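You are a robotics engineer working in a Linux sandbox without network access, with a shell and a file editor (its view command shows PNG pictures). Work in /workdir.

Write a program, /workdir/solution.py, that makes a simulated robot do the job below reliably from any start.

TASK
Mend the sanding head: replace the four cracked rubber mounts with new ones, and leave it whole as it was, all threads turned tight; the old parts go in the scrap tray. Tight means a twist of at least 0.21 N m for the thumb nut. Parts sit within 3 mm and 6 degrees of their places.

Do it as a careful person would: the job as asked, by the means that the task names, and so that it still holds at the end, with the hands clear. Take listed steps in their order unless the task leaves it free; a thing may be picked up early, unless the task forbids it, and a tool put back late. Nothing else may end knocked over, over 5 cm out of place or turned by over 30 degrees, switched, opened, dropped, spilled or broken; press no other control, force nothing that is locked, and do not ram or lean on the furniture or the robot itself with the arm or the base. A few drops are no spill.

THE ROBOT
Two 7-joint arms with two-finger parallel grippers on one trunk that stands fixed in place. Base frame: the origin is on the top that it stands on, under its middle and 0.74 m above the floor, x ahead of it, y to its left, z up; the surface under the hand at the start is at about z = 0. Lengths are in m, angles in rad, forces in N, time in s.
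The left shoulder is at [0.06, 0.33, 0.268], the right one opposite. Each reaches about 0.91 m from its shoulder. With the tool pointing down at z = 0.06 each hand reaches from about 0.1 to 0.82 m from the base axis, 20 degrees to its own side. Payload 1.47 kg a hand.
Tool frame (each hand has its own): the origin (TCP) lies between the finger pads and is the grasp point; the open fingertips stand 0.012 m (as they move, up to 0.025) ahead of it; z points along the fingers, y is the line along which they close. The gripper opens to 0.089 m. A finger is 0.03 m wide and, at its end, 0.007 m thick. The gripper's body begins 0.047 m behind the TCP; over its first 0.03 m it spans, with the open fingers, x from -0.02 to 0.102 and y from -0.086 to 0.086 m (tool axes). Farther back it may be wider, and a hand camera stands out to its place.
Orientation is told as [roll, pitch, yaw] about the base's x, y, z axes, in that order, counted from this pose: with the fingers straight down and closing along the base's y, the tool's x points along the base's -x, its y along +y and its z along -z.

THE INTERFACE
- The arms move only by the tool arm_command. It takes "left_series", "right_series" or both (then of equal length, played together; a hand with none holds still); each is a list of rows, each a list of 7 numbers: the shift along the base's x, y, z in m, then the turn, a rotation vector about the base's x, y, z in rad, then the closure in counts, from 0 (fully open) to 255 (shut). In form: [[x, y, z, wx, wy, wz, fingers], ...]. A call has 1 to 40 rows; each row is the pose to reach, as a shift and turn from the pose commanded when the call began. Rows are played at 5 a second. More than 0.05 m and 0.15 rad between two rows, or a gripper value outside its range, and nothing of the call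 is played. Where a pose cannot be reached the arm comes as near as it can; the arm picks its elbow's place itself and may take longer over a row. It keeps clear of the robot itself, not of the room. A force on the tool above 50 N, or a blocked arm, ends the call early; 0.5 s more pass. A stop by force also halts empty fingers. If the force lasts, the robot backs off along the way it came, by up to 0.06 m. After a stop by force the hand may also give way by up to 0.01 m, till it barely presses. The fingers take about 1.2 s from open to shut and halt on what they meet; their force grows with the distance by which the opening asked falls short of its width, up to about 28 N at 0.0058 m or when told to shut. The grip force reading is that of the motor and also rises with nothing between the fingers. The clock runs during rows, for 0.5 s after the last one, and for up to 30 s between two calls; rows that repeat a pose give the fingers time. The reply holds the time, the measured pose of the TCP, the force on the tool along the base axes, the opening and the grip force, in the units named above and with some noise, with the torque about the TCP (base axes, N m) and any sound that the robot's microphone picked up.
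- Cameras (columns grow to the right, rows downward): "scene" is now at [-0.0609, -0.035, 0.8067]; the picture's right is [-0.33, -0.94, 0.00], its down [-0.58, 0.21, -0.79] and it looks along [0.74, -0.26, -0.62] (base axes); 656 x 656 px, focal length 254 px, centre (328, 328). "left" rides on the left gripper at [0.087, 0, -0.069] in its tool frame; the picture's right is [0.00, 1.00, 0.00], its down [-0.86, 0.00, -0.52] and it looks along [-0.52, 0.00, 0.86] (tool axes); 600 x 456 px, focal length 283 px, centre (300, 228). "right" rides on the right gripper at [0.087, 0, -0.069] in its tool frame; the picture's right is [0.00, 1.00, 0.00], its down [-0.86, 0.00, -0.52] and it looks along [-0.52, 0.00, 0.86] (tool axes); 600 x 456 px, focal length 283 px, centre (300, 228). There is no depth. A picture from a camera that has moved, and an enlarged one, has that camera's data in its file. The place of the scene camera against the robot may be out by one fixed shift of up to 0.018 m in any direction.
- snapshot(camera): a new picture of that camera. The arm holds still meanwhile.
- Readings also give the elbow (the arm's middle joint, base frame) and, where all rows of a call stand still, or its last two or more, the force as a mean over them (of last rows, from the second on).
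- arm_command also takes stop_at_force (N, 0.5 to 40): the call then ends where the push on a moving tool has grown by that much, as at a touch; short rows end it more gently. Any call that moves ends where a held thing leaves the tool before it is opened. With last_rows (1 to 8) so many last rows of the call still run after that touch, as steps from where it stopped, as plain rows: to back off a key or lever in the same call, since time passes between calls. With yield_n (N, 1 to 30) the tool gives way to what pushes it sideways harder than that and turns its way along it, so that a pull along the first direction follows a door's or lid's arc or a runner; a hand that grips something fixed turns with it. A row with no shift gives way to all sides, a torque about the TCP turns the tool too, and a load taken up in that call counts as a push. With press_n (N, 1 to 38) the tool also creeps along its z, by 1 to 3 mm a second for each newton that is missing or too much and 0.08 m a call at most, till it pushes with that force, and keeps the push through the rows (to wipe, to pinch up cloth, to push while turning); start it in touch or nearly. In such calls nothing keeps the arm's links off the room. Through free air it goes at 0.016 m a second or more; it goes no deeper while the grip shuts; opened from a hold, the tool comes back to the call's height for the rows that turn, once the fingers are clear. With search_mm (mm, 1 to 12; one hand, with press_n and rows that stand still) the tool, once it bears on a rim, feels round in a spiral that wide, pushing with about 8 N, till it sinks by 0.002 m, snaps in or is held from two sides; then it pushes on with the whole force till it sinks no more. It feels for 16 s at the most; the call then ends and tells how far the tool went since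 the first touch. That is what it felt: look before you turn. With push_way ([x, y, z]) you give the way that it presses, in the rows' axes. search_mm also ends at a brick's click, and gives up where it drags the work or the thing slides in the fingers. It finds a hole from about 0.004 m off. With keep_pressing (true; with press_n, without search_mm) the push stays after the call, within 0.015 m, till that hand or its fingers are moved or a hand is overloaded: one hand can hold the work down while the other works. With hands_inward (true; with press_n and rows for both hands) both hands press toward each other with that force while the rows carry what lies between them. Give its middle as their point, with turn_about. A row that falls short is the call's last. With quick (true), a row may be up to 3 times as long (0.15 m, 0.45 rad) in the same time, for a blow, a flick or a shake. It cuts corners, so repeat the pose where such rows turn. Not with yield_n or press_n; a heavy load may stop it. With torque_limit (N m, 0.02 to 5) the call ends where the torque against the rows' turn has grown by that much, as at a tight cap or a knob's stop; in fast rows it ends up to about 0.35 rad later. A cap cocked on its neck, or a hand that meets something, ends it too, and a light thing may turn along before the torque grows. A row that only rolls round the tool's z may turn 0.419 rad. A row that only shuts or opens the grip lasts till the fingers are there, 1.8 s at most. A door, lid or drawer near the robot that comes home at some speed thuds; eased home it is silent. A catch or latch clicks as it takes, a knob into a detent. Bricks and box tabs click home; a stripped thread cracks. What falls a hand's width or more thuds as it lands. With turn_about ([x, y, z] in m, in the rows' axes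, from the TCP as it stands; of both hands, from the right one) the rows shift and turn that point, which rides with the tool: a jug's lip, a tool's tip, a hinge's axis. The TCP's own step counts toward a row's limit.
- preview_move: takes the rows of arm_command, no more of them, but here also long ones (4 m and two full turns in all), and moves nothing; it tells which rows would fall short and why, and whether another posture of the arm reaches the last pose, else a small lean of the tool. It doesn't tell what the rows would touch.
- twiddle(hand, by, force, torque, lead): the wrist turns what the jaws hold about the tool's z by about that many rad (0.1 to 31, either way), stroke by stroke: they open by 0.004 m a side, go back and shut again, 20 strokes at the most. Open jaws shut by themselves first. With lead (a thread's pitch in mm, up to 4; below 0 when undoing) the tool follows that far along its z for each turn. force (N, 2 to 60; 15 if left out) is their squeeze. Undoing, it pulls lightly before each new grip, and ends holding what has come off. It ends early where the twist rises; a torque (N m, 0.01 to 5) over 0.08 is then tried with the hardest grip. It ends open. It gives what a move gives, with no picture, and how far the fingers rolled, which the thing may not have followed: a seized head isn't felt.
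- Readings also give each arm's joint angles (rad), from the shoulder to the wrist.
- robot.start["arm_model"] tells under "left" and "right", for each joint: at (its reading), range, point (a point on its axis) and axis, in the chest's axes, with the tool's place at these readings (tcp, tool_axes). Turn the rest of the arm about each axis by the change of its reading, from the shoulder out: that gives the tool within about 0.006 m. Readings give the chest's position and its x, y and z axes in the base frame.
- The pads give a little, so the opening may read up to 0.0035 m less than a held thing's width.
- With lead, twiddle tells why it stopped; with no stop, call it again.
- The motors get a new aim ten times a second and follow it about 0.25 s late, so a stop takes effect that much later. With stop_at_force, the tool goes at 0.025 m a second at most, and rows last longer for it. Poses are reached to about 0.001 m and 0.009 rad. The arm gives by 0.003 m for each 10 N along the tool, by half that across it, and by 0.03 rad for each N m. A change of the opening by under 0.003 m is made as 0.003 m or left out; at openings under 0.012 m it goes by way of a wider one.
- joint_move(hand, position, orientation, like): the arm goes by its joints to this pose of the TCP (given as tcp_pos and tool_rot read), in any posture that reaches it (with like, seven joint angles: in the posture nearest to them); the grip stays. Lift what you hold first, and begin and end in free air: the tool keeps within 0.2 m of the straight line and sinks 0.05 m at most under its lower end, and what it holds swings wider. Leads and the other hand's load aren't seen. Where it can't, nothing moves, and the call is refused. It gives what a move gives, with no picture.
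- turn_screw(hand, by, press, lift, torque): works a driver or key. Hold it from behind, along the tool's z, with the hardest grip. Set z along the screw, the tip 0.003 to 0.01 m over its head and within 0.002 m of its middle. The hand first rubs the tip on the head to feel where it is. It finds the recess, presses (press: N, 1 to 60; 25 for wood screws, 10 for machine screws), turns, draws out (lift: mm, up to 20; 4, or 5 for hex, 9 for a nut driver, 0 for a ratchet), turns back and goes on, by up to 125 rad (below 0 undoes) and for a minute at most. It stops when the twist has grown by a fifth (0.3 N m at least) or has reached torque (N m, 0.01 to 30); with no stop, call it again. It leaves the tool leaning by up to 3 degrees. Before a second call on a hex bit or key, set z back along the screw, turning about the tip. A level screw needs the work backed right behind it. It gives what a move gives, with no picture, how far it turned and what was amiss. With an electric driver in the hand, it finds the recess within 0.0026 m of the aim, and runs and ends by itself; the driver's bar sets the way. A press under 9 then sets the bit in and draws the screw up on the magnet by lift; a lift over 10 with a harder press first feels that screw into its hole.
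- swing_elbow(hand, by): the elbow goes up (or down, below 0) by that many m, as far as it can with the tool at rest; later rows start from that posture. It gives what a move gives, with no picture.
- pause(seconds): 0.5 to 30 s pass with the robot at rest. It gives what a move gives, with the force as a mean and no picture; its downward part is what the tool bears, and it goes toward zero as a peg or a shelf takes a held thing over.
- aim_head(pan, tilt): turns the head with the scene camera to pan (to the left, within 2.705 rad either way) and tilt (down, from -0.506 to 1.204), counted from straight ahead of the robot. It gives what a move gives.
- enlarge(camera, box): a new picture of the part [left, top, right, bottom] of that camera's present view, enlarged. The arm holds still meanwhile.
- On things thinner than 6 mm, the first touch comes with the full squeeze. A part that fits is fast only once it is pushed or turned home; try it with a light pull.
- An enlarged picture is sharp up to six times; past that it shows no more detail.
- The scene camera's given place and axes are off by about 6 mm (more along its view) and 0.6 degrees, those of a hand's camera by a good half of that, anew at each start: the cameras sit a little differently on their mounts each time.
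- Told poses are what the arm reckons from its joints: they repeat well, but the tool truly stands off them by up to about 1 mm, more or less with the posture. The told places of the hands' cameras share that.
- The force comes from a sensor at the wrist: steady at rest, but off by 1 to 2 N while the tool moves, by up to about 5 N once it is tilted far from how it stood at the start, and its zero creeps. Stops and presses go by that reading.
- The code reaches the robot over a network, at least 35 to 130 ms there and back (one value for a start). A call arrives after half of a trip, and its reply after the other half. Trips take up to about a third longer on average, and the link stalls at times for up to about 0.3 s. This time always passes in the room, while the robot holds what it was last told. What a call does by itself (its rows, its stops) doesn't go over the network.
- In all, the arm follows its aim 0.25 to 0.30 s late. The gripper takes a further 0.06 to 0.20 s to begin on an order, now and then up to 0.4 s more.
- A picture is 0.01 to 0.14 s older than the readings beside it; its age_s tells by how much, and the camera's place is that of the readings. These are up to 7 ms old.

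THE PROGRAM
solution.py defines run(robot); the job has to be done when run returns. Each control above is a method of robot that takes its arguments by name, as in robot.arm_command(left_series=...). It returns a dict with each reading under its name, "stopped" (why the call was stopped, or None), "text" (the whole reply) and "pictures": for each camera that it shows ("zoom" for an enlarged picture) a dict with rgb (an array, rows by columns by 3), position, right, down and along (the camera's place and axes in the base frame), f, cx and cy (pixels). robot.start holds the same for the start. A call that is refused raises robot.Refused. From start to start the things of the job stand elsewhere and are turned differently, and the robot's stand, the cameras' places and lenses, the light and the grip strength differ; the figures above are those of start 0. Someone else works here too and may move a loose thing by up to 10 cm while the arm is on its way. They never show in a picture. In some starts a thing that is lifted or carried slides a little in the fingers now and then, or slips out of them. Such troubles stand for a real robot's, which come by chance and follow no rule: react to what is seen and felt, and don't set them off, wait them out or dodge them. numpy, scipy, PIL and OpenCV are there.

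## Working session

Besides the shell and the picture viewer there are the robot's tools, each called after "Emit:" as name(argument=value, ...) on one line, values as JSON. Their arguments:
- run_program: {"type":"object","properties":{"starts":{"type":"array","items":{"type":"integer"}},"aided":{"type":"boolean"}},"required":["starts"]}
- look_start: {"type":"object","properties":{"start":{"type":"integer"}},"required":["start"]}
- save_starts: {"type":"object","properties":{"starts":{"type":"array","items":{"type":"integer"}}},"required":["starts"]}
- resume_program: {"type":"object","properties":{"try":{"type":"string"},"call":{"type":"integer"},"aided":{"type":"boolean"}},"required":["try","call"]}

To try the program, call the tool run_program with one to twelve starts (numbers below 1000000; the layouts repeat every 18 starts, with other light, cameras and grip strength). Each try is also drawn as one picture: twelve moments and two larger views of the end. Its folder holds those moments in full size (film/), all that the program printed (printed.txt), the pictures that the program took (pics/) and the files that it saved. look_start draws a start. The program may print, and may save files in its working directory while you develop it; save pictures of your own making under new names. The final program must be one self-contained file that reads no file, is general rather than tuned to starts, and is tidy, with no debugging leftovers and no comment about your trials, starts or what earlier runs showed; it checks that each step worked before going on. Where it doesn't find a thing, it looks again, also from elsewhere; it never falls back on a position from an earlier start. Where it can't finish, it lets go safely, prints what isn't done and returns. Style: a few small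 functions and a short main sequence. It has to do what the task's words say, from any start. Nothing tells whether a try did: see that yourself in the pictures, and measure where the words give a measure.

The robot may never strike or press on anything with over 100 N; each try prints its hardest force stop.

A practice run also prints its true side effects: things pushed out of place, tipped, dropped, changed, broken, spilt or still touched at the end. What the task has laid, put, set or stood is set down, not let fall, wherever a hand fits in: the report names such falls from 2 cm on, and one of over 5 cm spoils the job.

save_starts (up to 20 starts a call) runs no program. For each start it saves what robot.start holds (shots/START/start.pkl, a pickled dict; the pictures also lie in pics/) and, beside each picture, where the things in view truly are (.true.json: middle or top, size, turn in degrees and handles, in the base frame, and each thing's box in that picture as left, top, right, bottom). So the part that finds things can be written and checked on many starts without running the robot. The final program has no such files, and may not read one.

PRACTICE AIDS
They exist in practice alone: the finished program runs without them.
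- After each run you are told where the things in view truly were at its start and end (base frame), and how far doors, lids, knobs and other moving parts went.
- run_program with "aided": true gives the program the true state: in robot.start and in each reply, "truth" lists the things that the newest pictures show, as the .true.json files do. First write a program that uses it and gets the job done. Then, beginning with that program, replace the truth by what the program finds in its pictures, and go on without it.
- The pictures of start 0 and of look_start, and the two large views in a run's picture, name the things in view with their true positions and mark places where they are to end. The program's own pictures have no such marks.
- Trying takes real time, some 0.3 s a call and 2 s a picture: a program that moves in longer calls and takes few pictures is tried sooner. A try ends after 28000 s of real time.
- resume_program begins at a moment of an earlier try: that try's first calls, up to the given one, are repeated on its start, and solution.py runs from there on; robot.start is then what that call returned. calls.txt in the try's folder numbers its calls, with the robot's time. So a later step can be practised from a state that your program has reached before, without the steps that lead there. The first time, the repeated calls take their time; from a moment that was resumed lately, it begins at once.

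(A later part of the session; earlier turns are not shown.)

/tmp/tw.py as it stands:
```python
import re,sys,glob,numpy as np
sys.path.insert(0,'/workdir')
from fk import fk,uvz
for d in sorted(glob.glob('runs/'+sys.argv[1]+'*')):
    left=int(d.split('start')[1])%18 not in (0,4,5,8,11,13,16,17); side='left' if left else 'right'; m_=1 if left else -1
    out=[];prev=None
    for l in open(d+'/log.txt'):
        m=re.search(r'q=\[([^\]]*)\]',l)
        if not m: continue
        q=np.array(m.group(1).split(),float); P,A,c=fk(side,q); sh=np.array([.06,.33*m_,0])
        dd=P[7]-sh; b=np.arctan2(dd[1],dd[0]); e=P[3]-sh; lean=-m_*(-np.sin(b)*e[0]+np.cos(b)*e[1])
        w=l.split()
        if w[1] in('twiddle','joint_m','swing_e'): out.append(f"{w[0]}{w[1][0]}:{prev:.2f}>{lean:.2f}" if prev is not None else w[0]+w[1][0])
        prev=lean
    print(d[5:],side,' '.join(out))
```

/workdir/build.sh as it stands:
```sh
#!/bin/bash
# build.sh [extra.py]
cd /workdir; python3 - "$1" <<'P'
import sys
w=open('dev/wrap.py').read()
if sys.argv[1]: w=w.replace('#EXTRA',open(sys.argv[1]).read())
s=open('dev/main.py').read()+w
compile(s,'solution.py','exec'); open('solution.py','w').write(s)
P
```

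View /tmp/m.png

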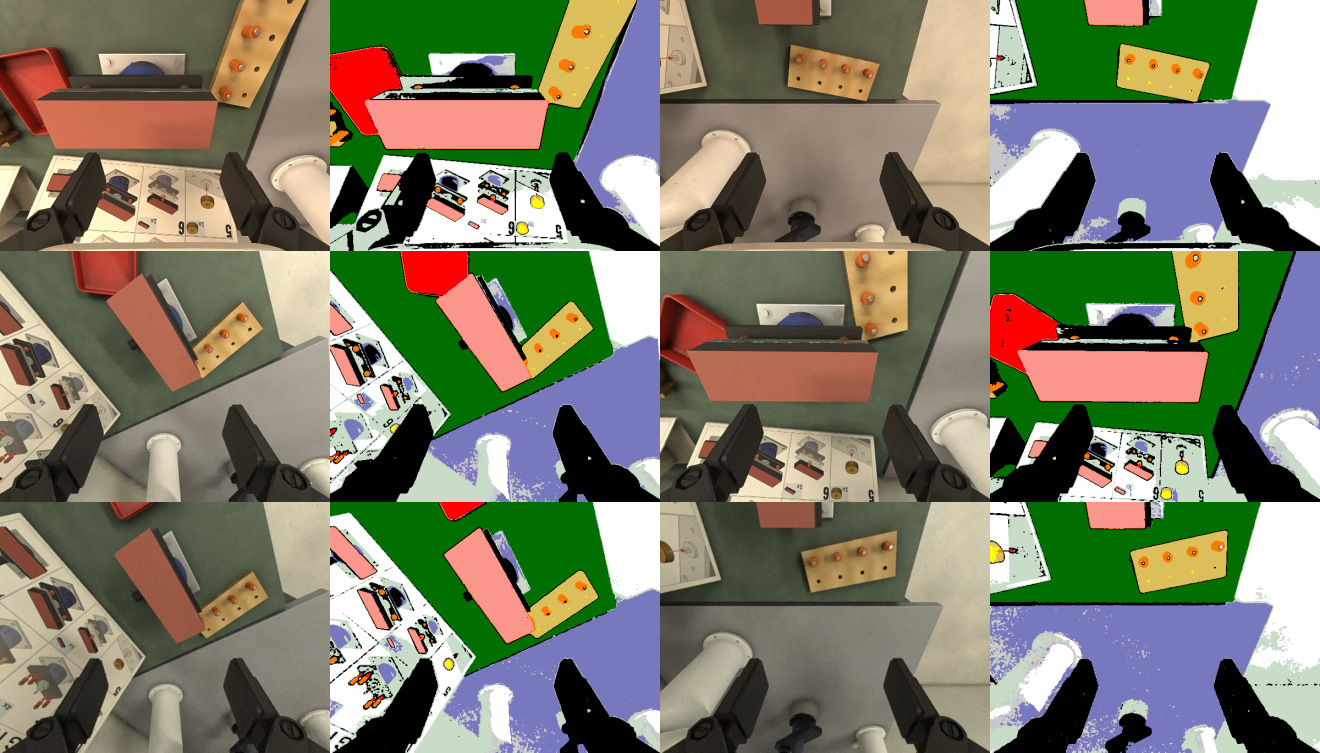

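```bash
cd /workdir && ls runs/017_start21 runs/017_start21/film | head -40; for r in 017_start21 017_start33; do echo == $r; grep -n -A14 "^pick pad" runs/$r/log.txt | cut -c1-330 | head -24; done; cat shots/21/pics/*scene*.true.json 2>/dev/null | head -5; ls shots | tr '\n' ' '
```

```text
runs/017_start21:
calls.txt
dev.pkl
film
film.png
log.txt
map.png
pics
printed.txt
solution.py

runs/017_start21/film:
00_0s.png
01_15s.png
02_21s.png
03_33s.png
04_43s.png
05_49s.png
06_62s.png
07_67s.png
08_80s.png
09_95s.png
10_101s.png
11_108s.png
== 017_start21
53:pick pad
54-  43 arm_com t=62.1 p=[0.484  0.4345 0.1902] r=[ 0.002 -0.002 -2.355] F=[-0.2 -0.1  0.1] w=0.0888 q=[-1.7  -0.38  1.36  2.21  0.44  1.06  0.21]  
55-  44 arm_com t=63.4 p=[0.484  0.4345 0.1901] r=[ 0.     0.    -2.353] F=[-0.2  0.1  0.2] w=0.072 q=[-1.7  -0.39  1.36  2.21  0.44  1.06  0.21]  
56-  45 arm_com t=64.2 p=[0.4836 0.4346 0.1759] r=[ 0.     0.    -2.355] F=[-0.4  0.   0.5] w=0.072 q=[-1.74 -0.37  1.41  2.24  0.43  1.01  0.21]  
57-  46 arm_com t=67.5 p=[0.4836 0.4343 0.1395] r=[ 0.     0.    -2.353] F=[-0.6 -0.4  0.3] w=0.072 q=[-1.87 -0.34  1.58  2.28  0.44  0.9   0.22] {'stop_at_force': 6} 
58-  47 arm_com t=69.4 p=[0.4832 0.4343 0.1393] r=[ 0.     0.    -2.355] F=[-0.5  0.   1.1] w=0.058 q=[-1.87 -0.34  1.58  2.29  0.44  0.9   0.22]  
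59-  48 arm_com t=70.9 p=[0.4835 0.4342 0.1513] r=[ 0.     0.    -2.353] F=[-0.3  0.5 -0.1] w=0.058 q=[-1.82 -0.34  1.52  2.27  0.43  0.93  0.22]  ['heard: pop']
60-      T sanding p [0.485, 0.435, 0.136] y45.0 t0
61-  49 arm_com t=71.9 p=[0.4832 0.4343 0.1895] r=[-0.002  0.    -2.354] F=[-0.3 -0.1 -0.4] w=0.058 q=[-1.69 -0.37  1.35  2.22  0.41  1.05  0.22]  
62-      T sanding p [0.484, 0.435, 0.174] y45.0 t0
63-set_down pad
64-  50 arm_com t=74.8 p=[0.3424 0.2102 0.1896] r=[-0.002  0.     2.622] F=[-0.1 -0.3 -0.4] w=0.0004 q=[-0.58 -0.83  0.86  2.6   0.64  1.23 -0.68]  ['stopped in row 11 (left hand): the held thing left the tool; the commanded pose is now the measured one']
65-      T new rubbe [0.459, 0.228, 0.028] y38.0 t0; new rubbe [0.435, 0.266, 0.028] y21.0 t0; sanding p [0.359, 0.259, 0.029] y-54.0 t50
66-RAISE Lost the pad is not in the fingers in set_down
67-  51 arm_com t=76.6 p=[0.3425 0.2103 0.1895] r=[-0.002  0.     2.623] F=[ 0.  -0.3  0. ] w=0.0724 q=[-0.58 -0.83  0.86  2.6   0.64  1.23 -0.68]  
== 017_start33
53:pick pad
54-  42 arm_com t=61.2 p=[0.4847 0.4347 0.1902] r=[ 0.004 -0.003 -2.356] F=[-0.1 -0.4  0.2] w=0.0888 q=[-1.68 -0.33  1.35  2.21  0.38  1.04  0.24]  
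55-  43 arm_com t=62.5 p=[0.4842 0.4354 0.1897] r=[ 0.004 -0.001 -2.355] F=[-0.2 -0.3  0.1] w=0.072 q=[-1.68 -0.33  1.35  2.21  0.38  1.04  0.25]  
56-  44 arm_com t=63.3 p=[0.484  0.435  0.1765] r=[ 0.004 -0.003 -2.355] F=[-0.2 -0.4  0.3] w=0.072 q=[-1.72 -0.33  1.4   2.23  0.39  1.    0.24]  
57-  45 arm_com t=66.5 p=[0.4844 0.4349 0.1388] r=[-0.004  0.    -2.355] F=[-0.2 -0.1  0. ] w=0.072 q=[-1.89 -0.31  1.61  2.28  0.39  0.89  0.25] {'stop_at_force': 6} 
58-  46 arm_com t=68.5 p=[0.4844 0.4349 0.1389] r=[-0.004  0.    -2.355] F=[-0.2 -0.2  0.4] w=0.058 q=[-1.89 -0.31  1.61  2.28  0.39  0.89  0.25]  
59-  47 arm_com t=69.9 p=[0.484  0.4347 0.1503] r=[-0.005  0.    -2.355] F=[ 0.  -0.2 -0.5] w=0.058 q=[-1.83 -0.3   1.54  2.27  0.38  0.92  0.26]  ['heard: pop']
60-      T sanding p [0.484, 0.435, 0.136] y45.0 t0
61-  48 arm_com t=70.9 p=[0.4837 0.4349 0.1905] r=[-0.004  0.002 -2.355] F=[-0.2 -0.2 -0.5] w=0.058 q=[-1.67 -0.34  1.34  2.21  0.38  1.04  0.25]  
62-      T sanding p [0.484, 0.435, 0.176] y45.0 t0
63-set_down pad
64-  49 arm_com t=74.3 p=[0.2726 0.0593 0.1901] r=[ 0.002 -0.004  2.354] F=[ 0.  -0.6  0.6] w=0.0451 q=[-0.33 -0.85  1.05  2.47  0.75  1.28 -0.52]  ['stopped in row 13 (left hand): the held thing left the tool; the commanded pose is now the measured one']
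65-      T sanding p [0.304, 0.141, 0.029] y-3.0 t160
66-RAISE Lost the pad is not in the fingers in set_down
67-  50 arm_com t=75.7 p=[0.2729 0.0594 0.1898] r=[ 0.    -0.004  2.354] F=[ 0.  -0.2  0.1] w=0.0725 q=[-0.33 -0.85  1.05  2.47  0.75  1.28 -0.52]  
0 1 10 11 12 13 14 15 16 17 2 3 4 5 6 7 8 9 
```

```bash
cd /workdir && ./build.sh && python3 dev/offpark.py 2,7,12,15,3,13 PLATE,WASHER,PAD,NUT
```

```text
2 left plate [ 0.08 -0.15] 180 r0.59; washer [0.05 0.14] 180 r0.43; pad [-0.09  0.16] 180 r0.30; nut [-0.3  -0.11] 180 r0.35
7 left plate [ 0.02 -0.14] 180 r0.54; washer [ 0.15 -0.11] 180 r0.63; pad [-0.06  0.14] 180 r0.33; nut [-0.3  -0.11] 180 r0.35
12 left plate [0.14 0.12] 180 r0.52; washer [ 0.01 -0.1 ] 90 r0.50; pad [-0.06  0.14] 180 r0.33; nut [-0.06 -0.14] 180 r0.49
15 left plate [-0.37 -0.13] 180 r0.36; washer [ 0.  -0.1] 90 r0.50; pad [-0.34 -0.03] 180 r0.25; nut [ 0.05 -0.16] 207 r0.57
3 left plate [ 0.   -0.15] 180 r0.53; washer [ 0.14 -0.13] 180 r0.62; pad [-0.37 -0.13] 180 r0.36; nut [-0.3  -0.03] 180 r0.26
13 right plate [ 0.01 -0.15] 180 r0.35; washer [ 0.14 -0.16] 180 r0.48; pad [-0.31 -0.01] 270 r0.24; nut [-0.39  0.02] 180 r0.28
```

Emit:
run_program(starts=[21,33,27,29,30,31,34,38,43,44,51,53], aided=true)

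```text
start 21: the program ran to its end; ended at 335 s after 103 calls; force stops 0; side effects: none; picture: runs/020_start21/film.png
truly, at the start (base frame, m): new rubber mount middle [0.46, 0.228, 0.028], turned 34.0 degrees; new rubber mount middle [0.435, 0.265, 0.028], turned 34.0 degrees; new rubber mount middle [0.409, 0.303, 0.028], turned 34.0 degrees; new rubber mount middle [0.384, 0.34, 0.028], turned 34.0 degrees; pad plate middle [0.484, 0.435, 0.109], turned 45.0 degrees; sanding pad middle [0.484, 0.435, 0.124], turned 45.0 degrees; cracked rubber mount middle [0.453, 0.378, 0.092], turned 45.0 degrees; cracked rubber mount middle [0.428, 0.404, 0.092], turned 45.0 degrees; cracked rubber mount middle [0.541, 0.466, 0.092], turned 45.0 degrees; cracked rubber mount middle [0.515, 0.492, 0.092], turned 45.0 degrees; scrap tray top [0.6, 0.567, 0.004], turned 54.0 degrees; leaflet middle [0.301, 0.653, 0.133], turned 38.0 degrees; leaflet middle [-0.006, 0.459, 0.811], turned 45.0 degrees
truly, at the end (base frame, m): new rubber mount middle [0.46, 0.228, 0.028], turned 34.0 degrees; new rubber mount middle [0.435, 0.265, 0.028], turned 34.0 degrees; new rubber mount middle [0.409, 0.303, 0.028], turned 34.0 degrees; new rubber mount middle [0.384, 0.34, 0.028], turned 34.0 degrees; pad plate middle [0.484, 0.435, 0.109], turned 45.0 degrees; thick washer middle [0.484, 0.435, 0.117], turned 45.0 degrees; thumb nut middle [0.612, 0.331, 0.006], turned 168.0 degrees; sanding pad middle [0.316, 0.079, 0.017], turned 45.0 degrees; cracked rubber mount middle [0.541, 0.466, 0.092], turned 45.0 degrees; scrap tray top [0.6, 0.567, 0.004], turned 54.0 degrees; spares block middle [0.405, 0.273, 0.008], turned 34.0 degrees; scrap tray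 middle [0.6, 0.567, 0.015], turned 54.0 degrees; walnut panel middle [0.753, 0.626, 0.047], turned 45.0 degrees; cross bar middle [0.841, 0.552, 0.015], turned 45.0 degrees; cross bar middle [0.805, 0.588, 0.015], turned 45.0 degrees; walnut panel middle [0.718, 0.661, 0.047], turned 45.0 degrees
Stopped: the elbow cannot be kept clear of the wall. Not done: take apart, scrap old mounts, fit new mounts, put together

start 33: the program ran to its end; ended at 321 s after 98 calls; force stops 0; side effects: none; picture: runs/020_start33/film.png
truly, at the start (base frame, m): new rubber mount middle [0.541, 0.259, 0.028], turned 67.0 degrees; new rubber mount middle [0.5, 0.276, 0.028], turned 67.0 degrees; new rubber mount middle [0.458, 0.294, 0.028], turned 67.0 degrees; new rubber mount middle [0.417, 0.311, 0.028], turned 67.0 degrees; pad plate middle [0.484, 0.435, 0.109], turned 45.0 degrees; sanding pad middle [0.484, 0.435, 0.124], turned 45.0 degrees; cracked rubber mount middle [0.453, 0.378, 0.092], turned 45.0 degrees; cracked rubber mount middle [0.428, 0.404, 0.092], turned 45.0 degrees; cracked rubber mount middle [0.515, 0.492, 0.092], turned 45.0 degrees; scrap tray top [0.667, 0.485, 0.004], turned -42.0 degrees; leaflet middle [0.369, 0.593, 0.133], turned 41.0 degrees; spares block middle [0.471, 0.267, 0.008], turned 67.0 degrees; leaflet middle [-0.006, 0.459, 0.811], turned 45.0 degrees
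truly, at the end (base frame, m): new rubber mount middle [0.541, 0.259, 0.028], turned 67.0 degrees; new rubber mount middle [0.5, 0.276, 0.028], turned 67.0 degrees; new rubber mount middle [0.458, 0.294, 0.028], turned 67.0 degrees; new rubber mount middle [0.417, 0.311, 0.028], turned 67.0 degrees; pad plate middle [0.484, 0.435, 0.109], turned 45.0 degrees; thick washer middle [0.484, 0.435, 0.117], turned 45.0 degrees; thumb nut middle [0.633, 0.357, 0.006], turned 71.0 degrees; sanding pad middle [0.262, 0.176, 0.017], turned 45.0 degrees; cracked rubber mount middle [0.453, 0.378, 0.092], turned 45.0 degrees; cracked rubber mount middle [0.541, 0.466, 0.092], turned 45.0 degrees; scrap tray top [0.667, 0.485, 0.004], turned -42.0 degrees; spares block middle [0.471, 0.267, 0.008], turned 67.0 degrees; scrap tray middle [0.667, 0.485, 0.015], turned -42.0 degrees; walnut panel middle [0.753, 0.626, 0.047], turned 45.0 degrees; leaflet middle [0.369, 0.593, 0.133], turned 41.0 degrees; cross bar middle [0.841, 0.552, 0.015], turned 45.0 degrees
Stopped: the elbow cannot be kept clear of the wall. Not done: take apart, scrap old mounts, fit new mounts, put together

start 27: the program ran to its end; ended at 1062 s after 416 calls; force stops 0; side effects: none; picture: runs/020_start27/film.png
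truly, at the start (base frame, m): new rubber mount middle [0.494, 0.241, 0.028], turned 46.0 degrees; new rubber mount middle [0.462, 0.273, 0.028], turned 46.0 degrees; new rubber mount middle [0.429, 0.304, 0.028], turned 46.0 degrees; new rubber mount middle [0.397, 0.335, 0.028], turned 46.0 degrees; pad plate middle [0.484, 0.435, 0.109], turned 45.0 degrees; sanding pad middle [0.484, 0.435, 0.124], turned 45.0 degrees; cracked rubber mount middle [0.453, 0.378, 0.092], turned 45.0 degrees; cracked rubber mount middle [0.428, 0.404, 0.092], turned 45.0 degrees; scrap tray top [0.589, 0.58, 0.004], turned 54.0 degrees; spares block middle [0.431, 0.274, 0.008], turned 46.0 degrees; leaflet middle [0.333, 0.609, 0.133], turned 42.0 degrees
truly, at the end (base frame, m): sanding pad middle [0.485, 0.435, 0.124], turned 45.0 degrees; spares block middle [0.432, 0.273, 0.008], turned 46.0 degrees; leaflet middle [0.333, 0.609, 0.133], turned 42.0 degrees; walnut panel middle [0.682, 0.697, 0.047], turned 45.0 degrees

start 29: the program ran to its end; ended at 886 s after 349 calls; force stops 0; side effects: none; picture: runs/020_start29/film.png
truly, at the start (base frame, m): new rubber mount middle [0.353, -0.331, 0.028], turned -45.0 degrees; new rubber mount middle [0.385, -0.299, 0.028], turned -45.0 degrees; new rubber mount middle [0.416, -0.267, 0.028], turned -45.0 degrees; new rubber mount middle [0.448, -0.236, 0.028], turned -45.0 degrees; pad plate middle [0.506, -0.414, 0.109], turned -45.0 degrees; sanding pad middle [0.506, -0.414, 0.124], turned -45.0 degrees; cracked rubber mount middle [0.449, -0.383, 0.092], turned -45.0 degrees; cracked rubber mount middle [0.474, -0.357, 0.092], turned -45.0 degrees; cracked rubber mount middle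 [0.562, -0.445, 0.092], turned -45.0 degrees; scrap tray top [0.593, -0.554, 0.004], turned 147.0 degrees; spares block middle [0.386, -0.269, 0.008], turned -45.0 degrees; leaflet middle [0.693, -0.246, 0.133], turned -46.0 degrees; scrap tray middle [0.593, -0.554, 0.015], turned 147.0 degrees
truly, at the end (base frame, m): new rubber mount middle [0.449, -0.382, 0.092], turned -45.0 degrees; new rubber mount middle [0.475, -0.357, 0.092], turned -59.0 degrees; new rubber mount middle [0.562, -0.445, 0.092], turned -60.0 degrees; new rubber mount middle [0.536, -0.47, 0.092], turned -56.0 degrees; pad plate middle [0.506, -0.414, 0.109], turned -45.0 degrees; sanding pad middle [0.506, -0.414, 0.124], turned -45.0 degrees; cracked rubber mount middle [0.593, -0.519, 0.022], turned 60.0 degrees; cracked rubber mount middle [0.56, -0.569, 0.022], turned 65.0 degrees; cracked rubber mount middle [0.592, -0.591, 0.022], turned -30.0 degrees; scrap tray top [0.593, -0.554, 0.004], turned 147.0 degrees; spares block middle [0.386, -0.269, 0.008], turned -45.0 degrees; leaflet middle [0.693, -0.246, 0.133], turned -46.0 degrees; scrap tray middle [0.593, -0.554, 0.015], turned 147.0 degrees; walnut panel middle [0.732, -0.647, 0.047], turned -45.0 degrees; walnut panel middle [0.767, -0.612, 0.047], turned -45.0 degrees; walnut panel middle [0.696, -0.682, 0.047], turned -45.0 degrees
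truly, parts that move: light switch rocker turns from -7 (shut) to 7 (open) degrees: 7 at the start, 7 to 7 on the way, 7 at the end

start 30: the program ran to its end; ended at 329 s after 102 calls; force stops 0; side effects: none; picture: runs/020_start30/film.png
truly, at the start (base frame, m): new rubber mount middle [0.477, 0.208, 0.028], turned 36.0 degrees; new rubber mount middle [0.45, 0.244, 0.028], turned 36.0 degrees; new rubber mount middle [0.424, 0.28, 0.028], turned 36.0 degrees; new rubber mount middle [0.397, 0.317, 0.028], turned 36.0 degrees; pad plate middle [0.484, 0.435, 0.109], turned 45.0 degrees; sanding pad middle [0.484, 0.435, 0.124], turned 45.0 degrees; cracked rubber mount middle [0.453, 0.378, 0.092], turned 45.0 degrees; cracked rubber mount middle [0.428, 0.404, 0.092], turned 45.0 degrees; cracked rubber mount middle [0.541, 0.466, 0.092], turned 45.0 degrees; scrap tray top [0.639, 0.505, 0.004], turned 32.0 degrees; spares block middle [0.421, 0.25, 0.008], turned 36.0 degrees
truly, at the end (base frame, m): new rubber mount middle [0.477, 0.208, 0.028], turned 36.0 degrees; new rubber mount middle [0.45, 0.244, 0.028], turned 36.0 degrees; new rubber mount middle [0.424, 0.28, 0.028], turned 36.0 degrees; new rubber mount middle [0.397, 0.317, 0.028], turned 36.0 degrees; pad plate middle [0.484, 0.435, 0.109], turned 45.0 degrees; thick washer middle [0.484, 0.435, 0.117], turned 45.0 degrees; thumb nut middle [0.609, 0.33, 0.006], turned -13.0 degrees; sanding pad middle [0.346, 0.495, 0.017], turned 45.0 degrees; cracked rubber mount middle [0.541, 0.466, 0.092], turned 45.0 degrees; scrap tray top [0.639, 0.505, 0.004], turned 32.0 degrees; scrap tray middle [0.639, 0.505, 0.015], turned 32.0 degrees; spares block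 middle [0.421, 0.25, 0.008], turned 36.0 degrees; walnut panel middle [0.753, 0.626, 0.047], turned 45.0 degrees; cross bar middle [0.841, 0.552, 0.015], turned 45.0 degrees; cross bar middle [0.805, 0.588, 0.015], turned 45.0 degrees; walnut panel middle [0.718, 0.661, 0.047], turned 45.0 degrees
Stopped: the elbow cannot be kept clear of the wall. Not done: take apart, scrap old mounts, fit new mounts, put together

start 31: the program ran to its end; ended at 784 s after 360 calls; force stops 0; side effects: none; picture: runs/020_start31/film.png
truly, at the start (base frame, m): new rubber mount middle [0.331, -0.321, 0.028], turned -50.0 degrees; new rubber mount middle [0.366, -0.292, 0.028], turned -50.0 degrees; new rubber mount middle [0.4, -0.263, 0.028], turned -50.0 degrees; new rubber mount middle [0.434, -0.233, 0.028], turned -50.0 degrees; pad plate middle [0.47, -0.378, 0.109], turned -45.0 degrees; sanding pad middle [0.47, -0.378, 0.124], turned -45.0 degrees; cracked rubber mount middle [0.414, -0.347, 0.092], turned -45.0 degrees; cracked rubber mount middle [0.439, -0.322, 0.092], turned -45.0 degrees; cracked rubber mount middle [0.501, -0.435, 0.092], turned -45.0 degrees; cracked rubber mount middle [0.527, -0.409, 0.092], turned -45.0 degrees; scrap tray top [0.569, -0.496, 0.004], turned 114.0 degrees; leaflet middle [0.683, -0.211, 0.133], turned -56.0 degrees; spares block middle [0.37, -0.262, 0.008], turned -50.0 degrees; scrap tray middle [0.569, -0.496, 0.015], turned 114.0 degrees
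truly, at the end (base frame, m): new rubber mount middle [0.501, -0.435, 0.092], turned 46.0 degrees; new rubber mount middle [0.439, -0.321, 0.092], turned -104.0 degrees; new rubber mount middle [0.527, -0.409, 0.092], turned -89.0 degrees; new rubber mount middle [0.413, -0.347, 0.092], turned -150.0 degrees; pad plate middle [0.47, -0.378, 0.109], turned -45.0 degrees; thick washer middle [0.471, -0.379, 0.117], turned -45.0 degrees; thumb nut middle [0.416, -0.439, 0.006], turned -134.0 degrees; sanding pad middle [0.254, -0.135, 0.017], turned 45.0 degrees; cracked rubber mount middle [0.589, -0.466, 0.022], turned 15.0 degrees; cracked rubber mount middle [0.537, -0.493, 0.022], turned 149.0 degrees; cracked rubber mount middle [0.605, -0.502, 0.022], turned 180.0 degrees; cracked rubber mount middle [0.55, -0.526, 0.022], turned 105.0 degrees; scrap tray top [0.569, -0.496, 0.004], turned 114.0 degrees; scrap tray middle [0.569, -0.496, 0.015], turned 114.0 degrees; spares block middle [0.37, -0.262, 0.008], turned -50.0 degrees; leaflet middle [0.683, -0.211, 0.133], turned -56.0 degrees
Stopped: the nut is not where it was seen. Not done: put together

start 34: the program ran to its end; ended at 1009 s after 405 calls; force stops 0; side effects: orbit pad is still touched; picture: runs/020_start34/film.png
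truly, at the start (base frame, m): new rubber mount middle [0.359, -0.329, 0.028], turned -65.0 degrees; new rubber mount middle [0.4, -0.31, 0.028], turned -65.0 degrees; new rubber mount middle [0.441, -0.291, 0.028], turned -65.0 degrees; new rubber mount middle [0.481, -0.272, 0.028], turned -65.0 degrees; pad plate middle [0.506, -0.414, 0.109], turned -45.0 degrees; sanding pad middle [0.506, -0.414, 0.124], turned -45.0 degrees; cracked rubber mount middle [0.449, -0.383, 0.092], turned -45.0 degrees; cracked rubber mount middle [0.474, -0.357, 0.092], turned -45.0 degrees; cracked rubber mount middle [0.537, -0.47, 0.092], turned -45.0 degrees; scrap tray top [0.58, -0.565, 0.004], turned -63.0 degrees; leaflet middle [0.693, -0.237, 0.133], turned -39.0 degrees; spares block middle [0.412, -0.282, 0.008], turned -65.0 degrees; scrap tray middle [0.58, -0.565, 0.015], turned -63.0 degrees
truly, at the end (base frame, m): new rubber mount middle [0.537, -0.47, 0.092], turned 30.0 degrees; new rubber mount middle [0.474, -0.358, 0.092], turned 165.0 degrees; new rubber mount middle [0.562, -0.445, 0.092], turned 52.0 degrees; new rubber mount middle [0.449, -0.383, 0.092], turned 31.0 degrees; pad plate middle [0.506, -0.414, 0.109], turned -45.0 degrees; sanding pad middle [0.28, -0.118, 0.204], turned -72.0 degrees; cracked rubber mount middle [0.544, -0.56, 0.022], turned 30.0 degrees; spares block middle [0.411, -0.282, 0.008], turned -65.0 degrees; leaflet middle [0.693, -0.237, 0.133], turned -39.0 degrees
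Stopped: the pad is not held by its middle. Not done: put together

start 38: the program ran to its end; ended at 915 s after 390 calls; force stops 0; side effects: none; picture: runs/020_start38/film.png
truly, at the start (base frame, m): new rubber mount middle [0.54, 0.275, 0.028], turned 61.0 degrees; new rubber mount middle [0.501, 0.297, 0.028], turned 61.0 degrees; new rubber mount middle [0.462, 0.319, 0.028], turned 61.0 degrees; new rubber mount middle [0.422, 0.341, 0.028], turned 61.0 degrees; pad plate middle [0.484, 0.435, 0.109], turned 45.0 degrees; sanding pad middle [0.484, 0.435, 0.124], turned 45.0 degrees; cracked rubber mount middle [0.453, 0.378, 0.092], turned 45.0 degrees; cracked rubber mount middle [0.428, 0.404, 0.092], turned 45.0 degrees; scrap tray top [0.588, 0.56, 0.004], turned -82.0 degrees; spares block middle [0.472, 0.291, 0.008], turned 61.0 degrees; leaflet middle [0.287, 0.706, 0.133], turned 38.0 degrees; scrap tray middle [0.588, 0.56, 0.015], turned -82.0 degrees
truly, at the end (base frame, m): new rubber mount middle [0.453, 0.379, 0.092], turned -105.0 degrees; new rubber mount middle [0.541, 0.466, 0.092], turned 150.0 degrees; pad plate middle [0.485, 0.435, 0.109], turned 45.0 degrees; thick washer middle [0.484, 0.436, 0.117], turned 45.0 degrees; thumb nut middle [0.484, 0.435, 0.126], turned 24.0 degrees; sanding pad middle [0.304, 0.475, 0.017], turned 45.0 degrees; cracked rubber mount middle [0.559, 0.536, 0.022], turned 165.0 degrees; spares block middle [0.472, 0.291, 0.008], turned 61.0 degrees; scrap tray middle [0.588, 0.56, 0.015], turned -82.0 degrees; walnut panel middle [0.753, 0.626, 0.047], turned 45.0 degrees; cross bar middle [0.841, 0.552, 0.015], turned 45.0 degrees; cross bar middle [0.805, 0.588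, 0.015], turned 45.0 degrees; walnut panel middle [0.718, 0.661, 0.047], turned 45.0 degrees; walnut panel middle [0.682, 0.697, 0.047], turned 45.0 degrees; panel rack middle [0.7, 0.679, 0.012], turned 45.0 degrees; walnut panel middle [0.647, 0.732, 0.047], turned 45.0 degrees
Stopped: the elbow cannot be kept clear of the wall. Not done: put together

start 43: the program ran to its end; ended at 353 s after 102 calls; force stops 0; side effects: none; picture: runs/020_start43/film.png
truly, at the start (base frame, m): new rubber mount middle [0.492, 0.23, 0.028], turned 48.0 degrees; new rubber mount middle [0.458, 0.26, 0.028], turned 48.0 degrees; new rubber mount middle [0.425, 0.29, 0.028], turned 48.0 degrees; new rubber mount middle [0.391, 0.32, 0.028], turned 48.0 degrees; pad plate middle [0.484, 0.435, 0.109], turned 45.0 degrees; sanding pad middle [0.484, 0.435, 0.124], turned 45.0 degrees; cracked rubber mount middle [0.453, 0.378, 0.092], turned 45.0 degrees; cracked rubber mount middle [0.428, 0.404, 0.092], turned 45.0 degrees; cracked rubber mount middle [0.541, 0.466, 0.092], turned 45.0 degrees; cracked rubber mount middle [0.515, 0.492, 0.092], turned 45.0 degrees; scrap tray top [0.554, 0.579, 0.004], turned -98.0 degrees; leaflet middle [0.273, 0.698, 0.133], turned 40.0 degrees; spares block middle [0.428, 0.261, 0.008], turned 48.0 degrees
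truly, at the end (base frame, m): new rubber mount middle [0.492, 0.23, 0.028], turned 48.0 degrees; new rubber mount middle [0.458, 0.26, 0.028], turned 48.0 degrees; new rubber mount middle [0.425, 0.29, 0.028], turned 48.0 degrees; new rubber mount middle [0.391, 0.32, 0.028], turned 48.0 degrees; pad plate middle [0.484, 0.435, 0.109], turned 45.0 degrees; thick washer middle [0.484, 0.435, 0.117], turned 45.0 degrees; thumb nut middle [0.611, 0.329, 0.006], turned -152.0 degrees; cracked rubber mount middle [0.453, 0.378, 0.092], turned 45.0 degrees; cracked rubber mount middle [0.541, 0.466, 0.092], turned 45.0 degrees; scrap tray top [0.554, 0.579, 0.004], turned -98.0 degrees; spares block middle [0.428, 0.261, 0.008], turned 48.0 degrees; scrap tray middle [0.554, 0.579, 0.015], turned -98.0 degrees; walnut panel middle [0.753, 0.626, 0.047], turned 45.0 degrees; cross bar middle [0.841, 0.552, 0.015], turned 45.0 degrees; cross bar middle [0.805, 0.588, 0.015], turned 45.0 degrees; walnut panel middle [0.718, 0.661, 0.047], turned 45.0 degrees
Stopped: the elbow cannot be kept clear of the wall. Not done: take apart, scrap old mounts, fit new mounts, put together

start 44: the program ran to its end; ended at 987 s after 404 calls; force stops 0; side effects: orbit pad is still touched; picture: runs/020_start44/film.png
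truly, at the start (base frame, m): new rubber mount middle [0.378, -0.437, 0.028], turned -36.0 degrees; new rubber mount middle [0.404, -0.401, 0.028], turned -36.0 degrees; new rubber mount middle [0.431, -0.364, 0.028], turned -36.0 degrees; new rubber mount middle [0.457, -0.328, 0.028], turned -36.0 degrees; pad plate middle [0.541, -0.449, 0.109], turned -45.0 degrees; sanding pad middle [0.541, -0.449, 0.124], turned -45.0 degrees; cracked rubber mount middle [0.484, -0.418, 0.092], turned -45.0 degrees; cracked rubber mount middle [0.51, -0.392, 0.092], turned -45.0 degrees; cracked rubber mount middle [0.572, -0.506, 0.092], turned -45.0 degrees; scrap tray top [0.46, -0.563, 0.004], turned -124.0 degrees; spares block middle [0.401, -0.371, 0.008], turned -36.0 degrees; scrap tray middle [0.46, -0.563, 0.015], turned -124.0 degrees; leaflet middle [0.699, -0.292, 0.133], turned -48.0 degrees
truly, at the end (base frame, m): new rubber mount middle [0.51, -0.393, 0.092], turned -30.0 degrees; new rubber mount middle [0.597, -0.48, 0.092], turned -75.0 degrees; new rubber mount middle [0.484, -0.418, 0.092], turned 60.0 degrees; pad plate middle [0.54, -0.449, 0.109], turned -45.0 degrees; thumb nut middle [0.541, -0.449, 0.126], turned -2.0 degrees; sanding pad middle [0.306, -0.162, 0.204], turned -47.0 degrees; cracked rubber mount middle [0.478, -0.599, 0.022], turned -30.0 degrees; cracked rubber mount middle [0.451, -0.532, 0.022], turned -30.0 degrees; scrap tray top [0.46, -0.563, 0.004], turned -124.0 degrees; spares block middle [0.401, -0.371, 0.008], turned -36.0 degrees; leaflet middle [0.699, -0.292, 0.133], turned -48.0 degrees
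Stopped: the pad is not held by its middle. Not done: put together

start 51: the program ran to its end; ended at 343 s after 98 calls; force stops 0; side effects: none; picture: runs/020_start51/film.png
truly, at the start (base frame, m): new rubber mount middle [0.541, 0.259, 0.028], turned 67.0 degrees; new rubber mount middle [0.5, 0.276, 0.028], turned 67.0 degrees; new rubber mount middle [0.458, 0.294, 0.028], turned 67.0 degrees; new rubber mount middle [0.417, 0.311, 0.028], turned 67.0 degrees; pad plate middle [0.484, 0.435, 0.109], turned 45.0 degrees; sanding pad middle [0.484, 0.435, 0.124], turned 45.0 degrees; cracked rubber mount middle [0.453, 0.378, 0.092], turned 45.0 degrees; cracked rubber mount middle [0.428, 0.404, 0.092], turned 45.0 degrees; cracked rubber mount middle [0.515, 0.492, 0.092], turned 45.0 degrees; scrap tray top [0.667, 0.485, 0.004], turned -42.0 degrees; leaflet middle [0.369, 0.593, 0.133], turned 41.0 degrees; spares block middle [0.471, 0.267, 0.008], turned 67.0 degrees; leaflet middle [-0.006, 0.459, 0.811], turned 45.0 degrees
truly, at the end (base frame, m): new rubber mount middle [0.541, 0.259, 0.028], turned 67.0 degrees; new rubber mount middle [0.5, 0.276, 0.028], turned 67.0 degrees; new rubber mount middle [0.458, 0.294, 0.028], turned 67.0 degrees; new rubber mount middle [0.417, 0.311, 0.028], turned 67.0 degrees; pad plate middle [0.484, 0.435, 0.109], turned 45.0 degrees; thick washer middle [0.484, 0.435, 0.117], turned 45.0 degrees; thumb nut middle [0.632, 0.356, 0.006], turned -106.0 degrees; sanding pad middle [0.26, 0.178, 0.017], turned 45.0 degrees; cracked rubber mount middle [0.453, 0.378, 0.092], turned 45.0 degrees; cracked rubber mount middle [0.541, 0.466, 0.092], turned 45.0 degrees; scrap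 tray top [0.667, 0.485, 0.004], turned -42.0 degrees; spares block middle [0.471, 0.267, 0.008], turned 67.0 degrees; scrap tray middle [0.667, 0.485, 0.015], turned -42.0 degrees; walnut panel middle [0.753, 0.626, 0.047], turned 45.0 degrees; leaflet middle [0.369, 0.593, 0.133], turned 41.0 degrees; cross bar middle [0.841, 0.552, 0.015], turned 45.0 degrees
Stopped: the elbow cannot be kept clear of the wall. Not done: take apart, scrap old mounts, fit new mounts, put together

start 53: the program ran to its end; ended at 916 s after 348 calls; force stops 0; side effects: none; picture: runs/020_start53/film.png
truly, at the start (base frame, m): new rubber mount middle [0.342, -0.409, 0.028], turned -29.0 degrees; new rubber mount middle [0.364, -0.369, 0.028], turned -29.0 degrees; new rubber mount middle [0.386, -0.33, 0.028], turned -29.0 degrees; new rubber mount middle [0.407, -0.291, 0.028], turned -29.0 degrees; pad plate middle [0.506, -0.414, 0.109], turned -45.0 degrees; sanding pad middle [0.506, -0.414, 0.124], turned -45.0 degrees; cracked rubber mount middle [0.449, -0.383, 0.092], turned -45.0 degrees; cracked rubber mount middle [0.474, -0.357, 0.092], turned -45.0 degrees; cracked rubber mount middle [0.537, -0.47, 0.092], turned -45.0 degrees; cracked rubber mount middle [0.562, -0.445, 0.092], turned -45.0 degrees; scrap tray top [0.571, -0.571, 0.004], turned 29.0 degrees; spares block middle [0.357, -0.34, 0.008], turned -29.0 degrees; leaflet middle [0.733, -0.256, 0.133], turned -34.0 degrees; scrap tray middle [0.571, -0.571, 0.015], turned 29.0 degrees
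truly, at the end (base frame, m): new rubber mount middle [0.474, -0.357, 0.092], turned -30.0 degrees; new rubber mount middle [0.562, -0.444, 0.092], turned -75.0 degrees; new rubber mount middle [0.536, -0.47, 0.092], turned 60.0 degrees; pad plate middle [0.506, -0.413, 0.109], turned -45.0 degrees; sanding pad middle [0.506, -0.413, 0.124], turned -45.0 degrees; cracked rubber mount middle [0.539, -0.554, 0.022], turned -45.0 degrees; cracked rubber mount middle [0.569, -0.605, 0.022], turned -60.0 degrees; cracked rubber mount middle [0.603, -0.586, 0.022], turned -60.0 degrees; scrap tray top [0.571, -0.571, 0.004], turned 29.0 degrees; spares block middle [0.357, -0.34, 0.008], turned -29.0 degrees; scrap tray middle [0.571, -0.571, 0.015], turned 29.0 degrees; leaflet middle [0.733, -0.256, 0.133], turned -34.0 degrees; walnut panel middle [0.732, -0.647, 0.047], turned -45.0 degrees; walnut panel middle [0.767, -0.612, 0.047], turned -45.0 degrees; walnut panel middle [0.696, -0.682, 0.047], turned -45.0 degrees; walnut panel middle [0.803, -0.576, 0.047], turned -45.0 degrees
```

```bash
cd /workdir && python3 ev.py 020 9 | cut -c1-190; python3 /tmp/tw.py 020 | grep left | cut -c1-600
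```

```text
== 020_start21 END calls 101 real 206 t=334.3 searches 0 homes 0 err mean 1.0
    45 spot tray score 0.95 share 1.00 err [-1.6 -0.2] yaw 0.1 tilt 0 moved 32.6
    50 spot block score 0.81 share 0.86 err [-1.2  0.1] yaw 0.0 tilt 0 moved 6.2
    88 [set_down nut] w=0.0279 left hand out of reach, approached as far as the arm can: row 1
    90 REFUSED joint_move it found no way there; nothing moved
    90 RAISE Unfinished the elbow cannot be kept clear of the wall in set_down
    90 PRINT Stopped: the elbow cannot be kept clear of the wall. Not done: take apart, scrap old mounts, fit new mounts, put together
    92 [set_down nut] w=0.0279 left hand out of reach, approached as far as the arm can: row 1
    94 REFUSED joint_move it found no way there; nothing moved
== 020_start27 END calls 416 real 679 t=1061.9 searches 2 homes 8 err mean 0.6
    43 spot tray score 0.94 share 1.00 err [-0.3  0.5] yaw 0.3 tilt 0 moved 26.6
    324 grip plate score 0.83 share 0.98 err [-0.6 -1.3] yaw 0.0 tilt 0 off 1.3
    400 grip pad score 0.89 share 0.25 err [ 0.  -0.5] yaw -0.1 tilt 1 off 0.1
== 020_start29 END calls 349 real 541 t=885.9 searches 2 homes 8 err mean 0.9
    96 release plate dz 5.8
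    265 grip plate score 0.86 share 1.00 err [-0.5  0. ] yaw -0.5 tilt 0 off 0.4
    335 grip pad score 0.80 share 0.00 err [ 0.8 -3. ] yaw 0.5 tilt 0 off 3.6
== 020_start30 END calls 100 real 203 t=328.8 searches 0 homes 0 err mean 0.9
    43 spot tray score 0.93 share 1.00 err [0.  1.2] yaw 0.2 tilt 0 moved 27.1
    51 spot block score 0.89 share 0.94 err [-0.7  0.6] yaw 0.1 tilt 0 moved 15.3
    87 [set_down nut] w=0.0279 left hand out of reach, approached as far as the arm can: row 1
    89 REFUSED joint_move it found no way there; nothing moved
    89 RAISE Unfinished the elbow cannot be kept clear of the wall in set_down
    89 PRINT Stopped: the elbow cannot be kept clear of the wall. Not done: take apart, scrap old mounts, fit new mounts, put together
    91 [set_down nut] w=0.0279 left hand out of reach, approached as far as the arm can: row 1
    93 REFUSED joint_move it found no way there; nothing moved
== 020_start31 END calls 360 real 489 t=784.2 searches 2 homes 6 err mean 0.8
    32 spot tray score 0.96 share 1.00 err [-0.1  1.1] yaw -0.4 tilt 0 moved 28.4
    35 spot block score 0.81 share 0.45 err [3.1 3.7] yaw 0.3 tilt 0 moved 5.4
    169 spot block score 0.80 share 0.94 err [-0.  -0.1] yaw 0.2 tilt 0 moved 4.9
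    272 grip plate score 0.87 share 0.91 err [-0.7  0.8] yaw -0.1 tilt 0 off 0.7
    309 spot nut score 0.81 share 1.00 err [-0.1  0.4] yaw -0.0 tilt 0 moved 4.0
    313 RAISE Lost the nut is not where it was seen in pick
    314 SEARCH nut
    321 FOUND nut [ 0.4162 -0.4386  0.012 ] err [0.2 0.4] yaw -0.0 tilt 0
== 020_start33 END calls 98 real 199 t=320.8 searches 0 homes 0 err mean 0.6
    96 RAISE Unfinished the elbow cannot be kept clear of the wall in pick
    96 PRINT Stopped: the elbow cannot be kept clear of the wall. Not done: take apart, scrap old mounts, fit new mounts, put together
== 020_start34 END calls 405 real 648 t=1009.4 searches 1 homes 7 err mean 0.9
    272 grip plate score 0.87 share 0.80 err [-0.9 -0.6] yaw -0.2 tilt 0 off 0.8
    340 RAISE Lost the pad is not held by its middle in check_grip
    341 SEARCH pad
    351 spot pad score 0.90 share 1.00 err [-0.7  0.5] yaw -0.1 tilt 0 moved 4.1
    351 FOUND pad [ 0.2793 -0.1165  0.034 ] err [-0.7  0.5] yaw -0.1 tilt 0
    361 RAISE Lost the pad is not held by its middle in check_grip
    362 SEARCH pad
    372 spot pad score 0.90 share 1.00 err [-0.7  0.5] yaw -0.2 tilt 0 moved 4.1
== 020_start38 END calls 390 real 571 t=914.7 searches 1 homes 7 err mean 0.8
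    43 spot tray score 0.96 share 1.00 err [-0.6  0.3] yaw -0.3 tilt 0 moved 31.9
    322 grip plate score 0.86 share 0.60 err [0.7 0.4] yaw -0.3 tilt 0 off 0.8
    388 RAISE Unfinished the elbow cannot be kept clear of the wall in spot
    388 PRINT Stopped: the elbow cannot be kept clear of the wall. Not done: put together
== 020_start43 END calls 102 real 218 t=353.1 searches 0 homes 0 err mean 1.0
    43 spot tray score 0.97 share 0.99 err [-1.3  0.7] yaw 0.1 tilt 0 moved 30.0
    87 [set_down nut] w=0.0271 left hand out of reach, approached as far as the arm can: row 1
    90 RAISE Unfinished the elbow cannot be kept clear of the wall in set_down
    90 PRINT Stopped: the elbow cannot be kept clear of the wall. Not done: take apart, scrap old mounts, fit new mounts, put together
    92 [set_down nut] w=0.0271 left hand out of reach, approached as far as the arm can: row 1
    95 RAISE Unfinished the elbow cannot be kept clear of the wall in set_down
    98 release nut dz -119.2
== 020_start44 END calls 404 real 606 t=987.0 searches 3 homes 7 err mean 2.1
    32 spot tray score 0.91 share 0.48 err [ 4.4 -3.6] yaw -0.4 tilt 0 moved 28.9
    108 spot tray score 0.90 share 0.48 err [ 4.6 -3.3] yaw -0.4 tilt 0 moved 0.3
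    124 spot tray score 0.88 share 0.48 err [ 4.5 -3.4] yaw -0.5 tilt 0 moved 0.2
    140 spot tray score 0.86 share 0.48 err [ 4.5 -3.4] yaw -0.4 tilt 0 moved 0.0
    156 spot tray score 0.84 share 0.48 err [ 4.4 -3.5] yaw -0.4 tilt 0 moved 0.1
    267 grip plate score 0.90 share 0.97 err [ 0.4 -0.7] yaw -0.3 tilt 0 off 0.3
    336 RAISE Lost the pad is not held by its middle in check_grip
    337 SEARCH pad
== 020_start51 END calls 98 real 208 t=342.9 searches 0 homes 0 err mean 0.5
    42 spot tray score 0.95 share 1.00 err [-0.3  0.7] yaw 0.1 tilt 0 moved 25.7
    96 RAISE Unfinished the elbow cannot be kept clear of the wall in pick
    96 PRINT Stopped: the elbow cannot be kept clear of the wall. Not done: take apart, scrap old mounts, fit new mounts, put together
== 020_start53 END calls 348 real 581 t=916.3 searches 2 homes 8 err mean 0.7
    266 grip plate score 0.82 share 0.97 err [-0.7  0.4] yaw 0.2 tilt 0 off 1.2
    333 grip pad score 0.72 share 0.00 err [-0.9  3.5] yaw 0.1 tilt 1 off 3.3
020_start21 left 4s:0.07>0.14 8s:0.07>0.14 19s:0.12>0.17 27s:0.10>0.13 73t:0.14>0.21 78t:0.20>0.00 83t:0.00>0.00 88s:-0.02>-0.02 89j:-0.02>-0.04 90j:-0.04>-0.02 92s:-0.02>-0.02 93j:-0.02>-0.04 94j:-0.04>-0.02
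020_start27 left 3s:0.05>0.14 5s:0.07>0.14 9s:0.07>0.14 20s:0.12>0.17 28s:0.10>0.13 71t:0.15>0.21 76t:0.21>-0.00 81t:0.00>0.00 86t:0.00>-0.00 95s:0.01>0.10 102s:0.11>0.13 118s:0.10>0.12 152s:0.09>0.12 267s:0.13>0.18 348s:0.11>0.13 374t:0.25>0.01 376t:0.00>-0.18 378t:-0.18>-0.12 387s:0.07>0.12 389s:0.10>0.16
020_start30 left 3s:0.05>0.13 5s:0.07>0.14 9s:0.07>0.14 20s:0.12>0.17 28s:0.10>0.13 72t:0.27>0.23 77t:0.23>0.20 82t:0.20>0.00 87s:-0.04>-0.04 88j:-0.04>-0.04 89j:-0.04>-0.02 91s:-0.02>-0.02 92j:-0.02>-0.04 93j:-0.04>-0.02
020_start33 left 4s:0.12>0.16 8s:0.09>0.15 23s:0.00>0.14 27s:0.11>0.13 65s:0.09>0.15 67s:0.09>0.15 72t:0.01>0.00 77t:0.00>0.00 82t:0.00>-0.00 94j:-0.01>-0.06 95j:-0.06>-0.03 96j:-0.03>-0.10
020_start38 left 3s:0.04>0.12 5s:0.07>0.14 9s:0.08>0.14 20s:0.12>0.17 28s:0.10>0.13 68t:0.14>0.21 73t:0.21>-0.01 78t:-0.01>-0.02 86s:0.10>0.14 88s:0.11>0.15 98s:0.08>0.15 106s:0.07>0.14 113s:0.10>0.15 136s:0.09>0.15 140s:0.12>0.15 184s:0.13>0.15 262s:0.13>0.17 274s:0.11>0.16 291s:0.12>0.16 373t:0.15>0.00 375t:0.00>0.00 377t:0.00>0.00 386j:-0.00>-0.06 387j:-0.06>-0.03 388j:-0.03>-0.10
020_start43 left 3s:0.03>0.12 5s:0.06>0.14 9s:0.07>0.14 20s:0.13>0.18 28s:0.10>0.13 69t:0.25>0.22 74t:0.22>0.01 79t:0.01>0.00 87s:-0.02>-0.02 88j:-0.02>-0.06 89j:-0.06>-0.03 90j:-0.03>-0.10 92s:-0.10>-0.06 93j:-0.06>-0.06 94j:-0.06>-0.04 95j:-0.04>-0.10
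020_start51 left 4s:0.08>0.15 8s:0.07>0.14 23s:0.00>0.14 27s:0.11>0.13 65s:0.08>0.15 67s:0.09>0.15 72t:0.01>0.00 77t:0.00>-0.00 82t:0.00>-0.00 94j:-0.01>-0.06 95j:-0.06>-0.03 96j:-0.03>-0.10
```

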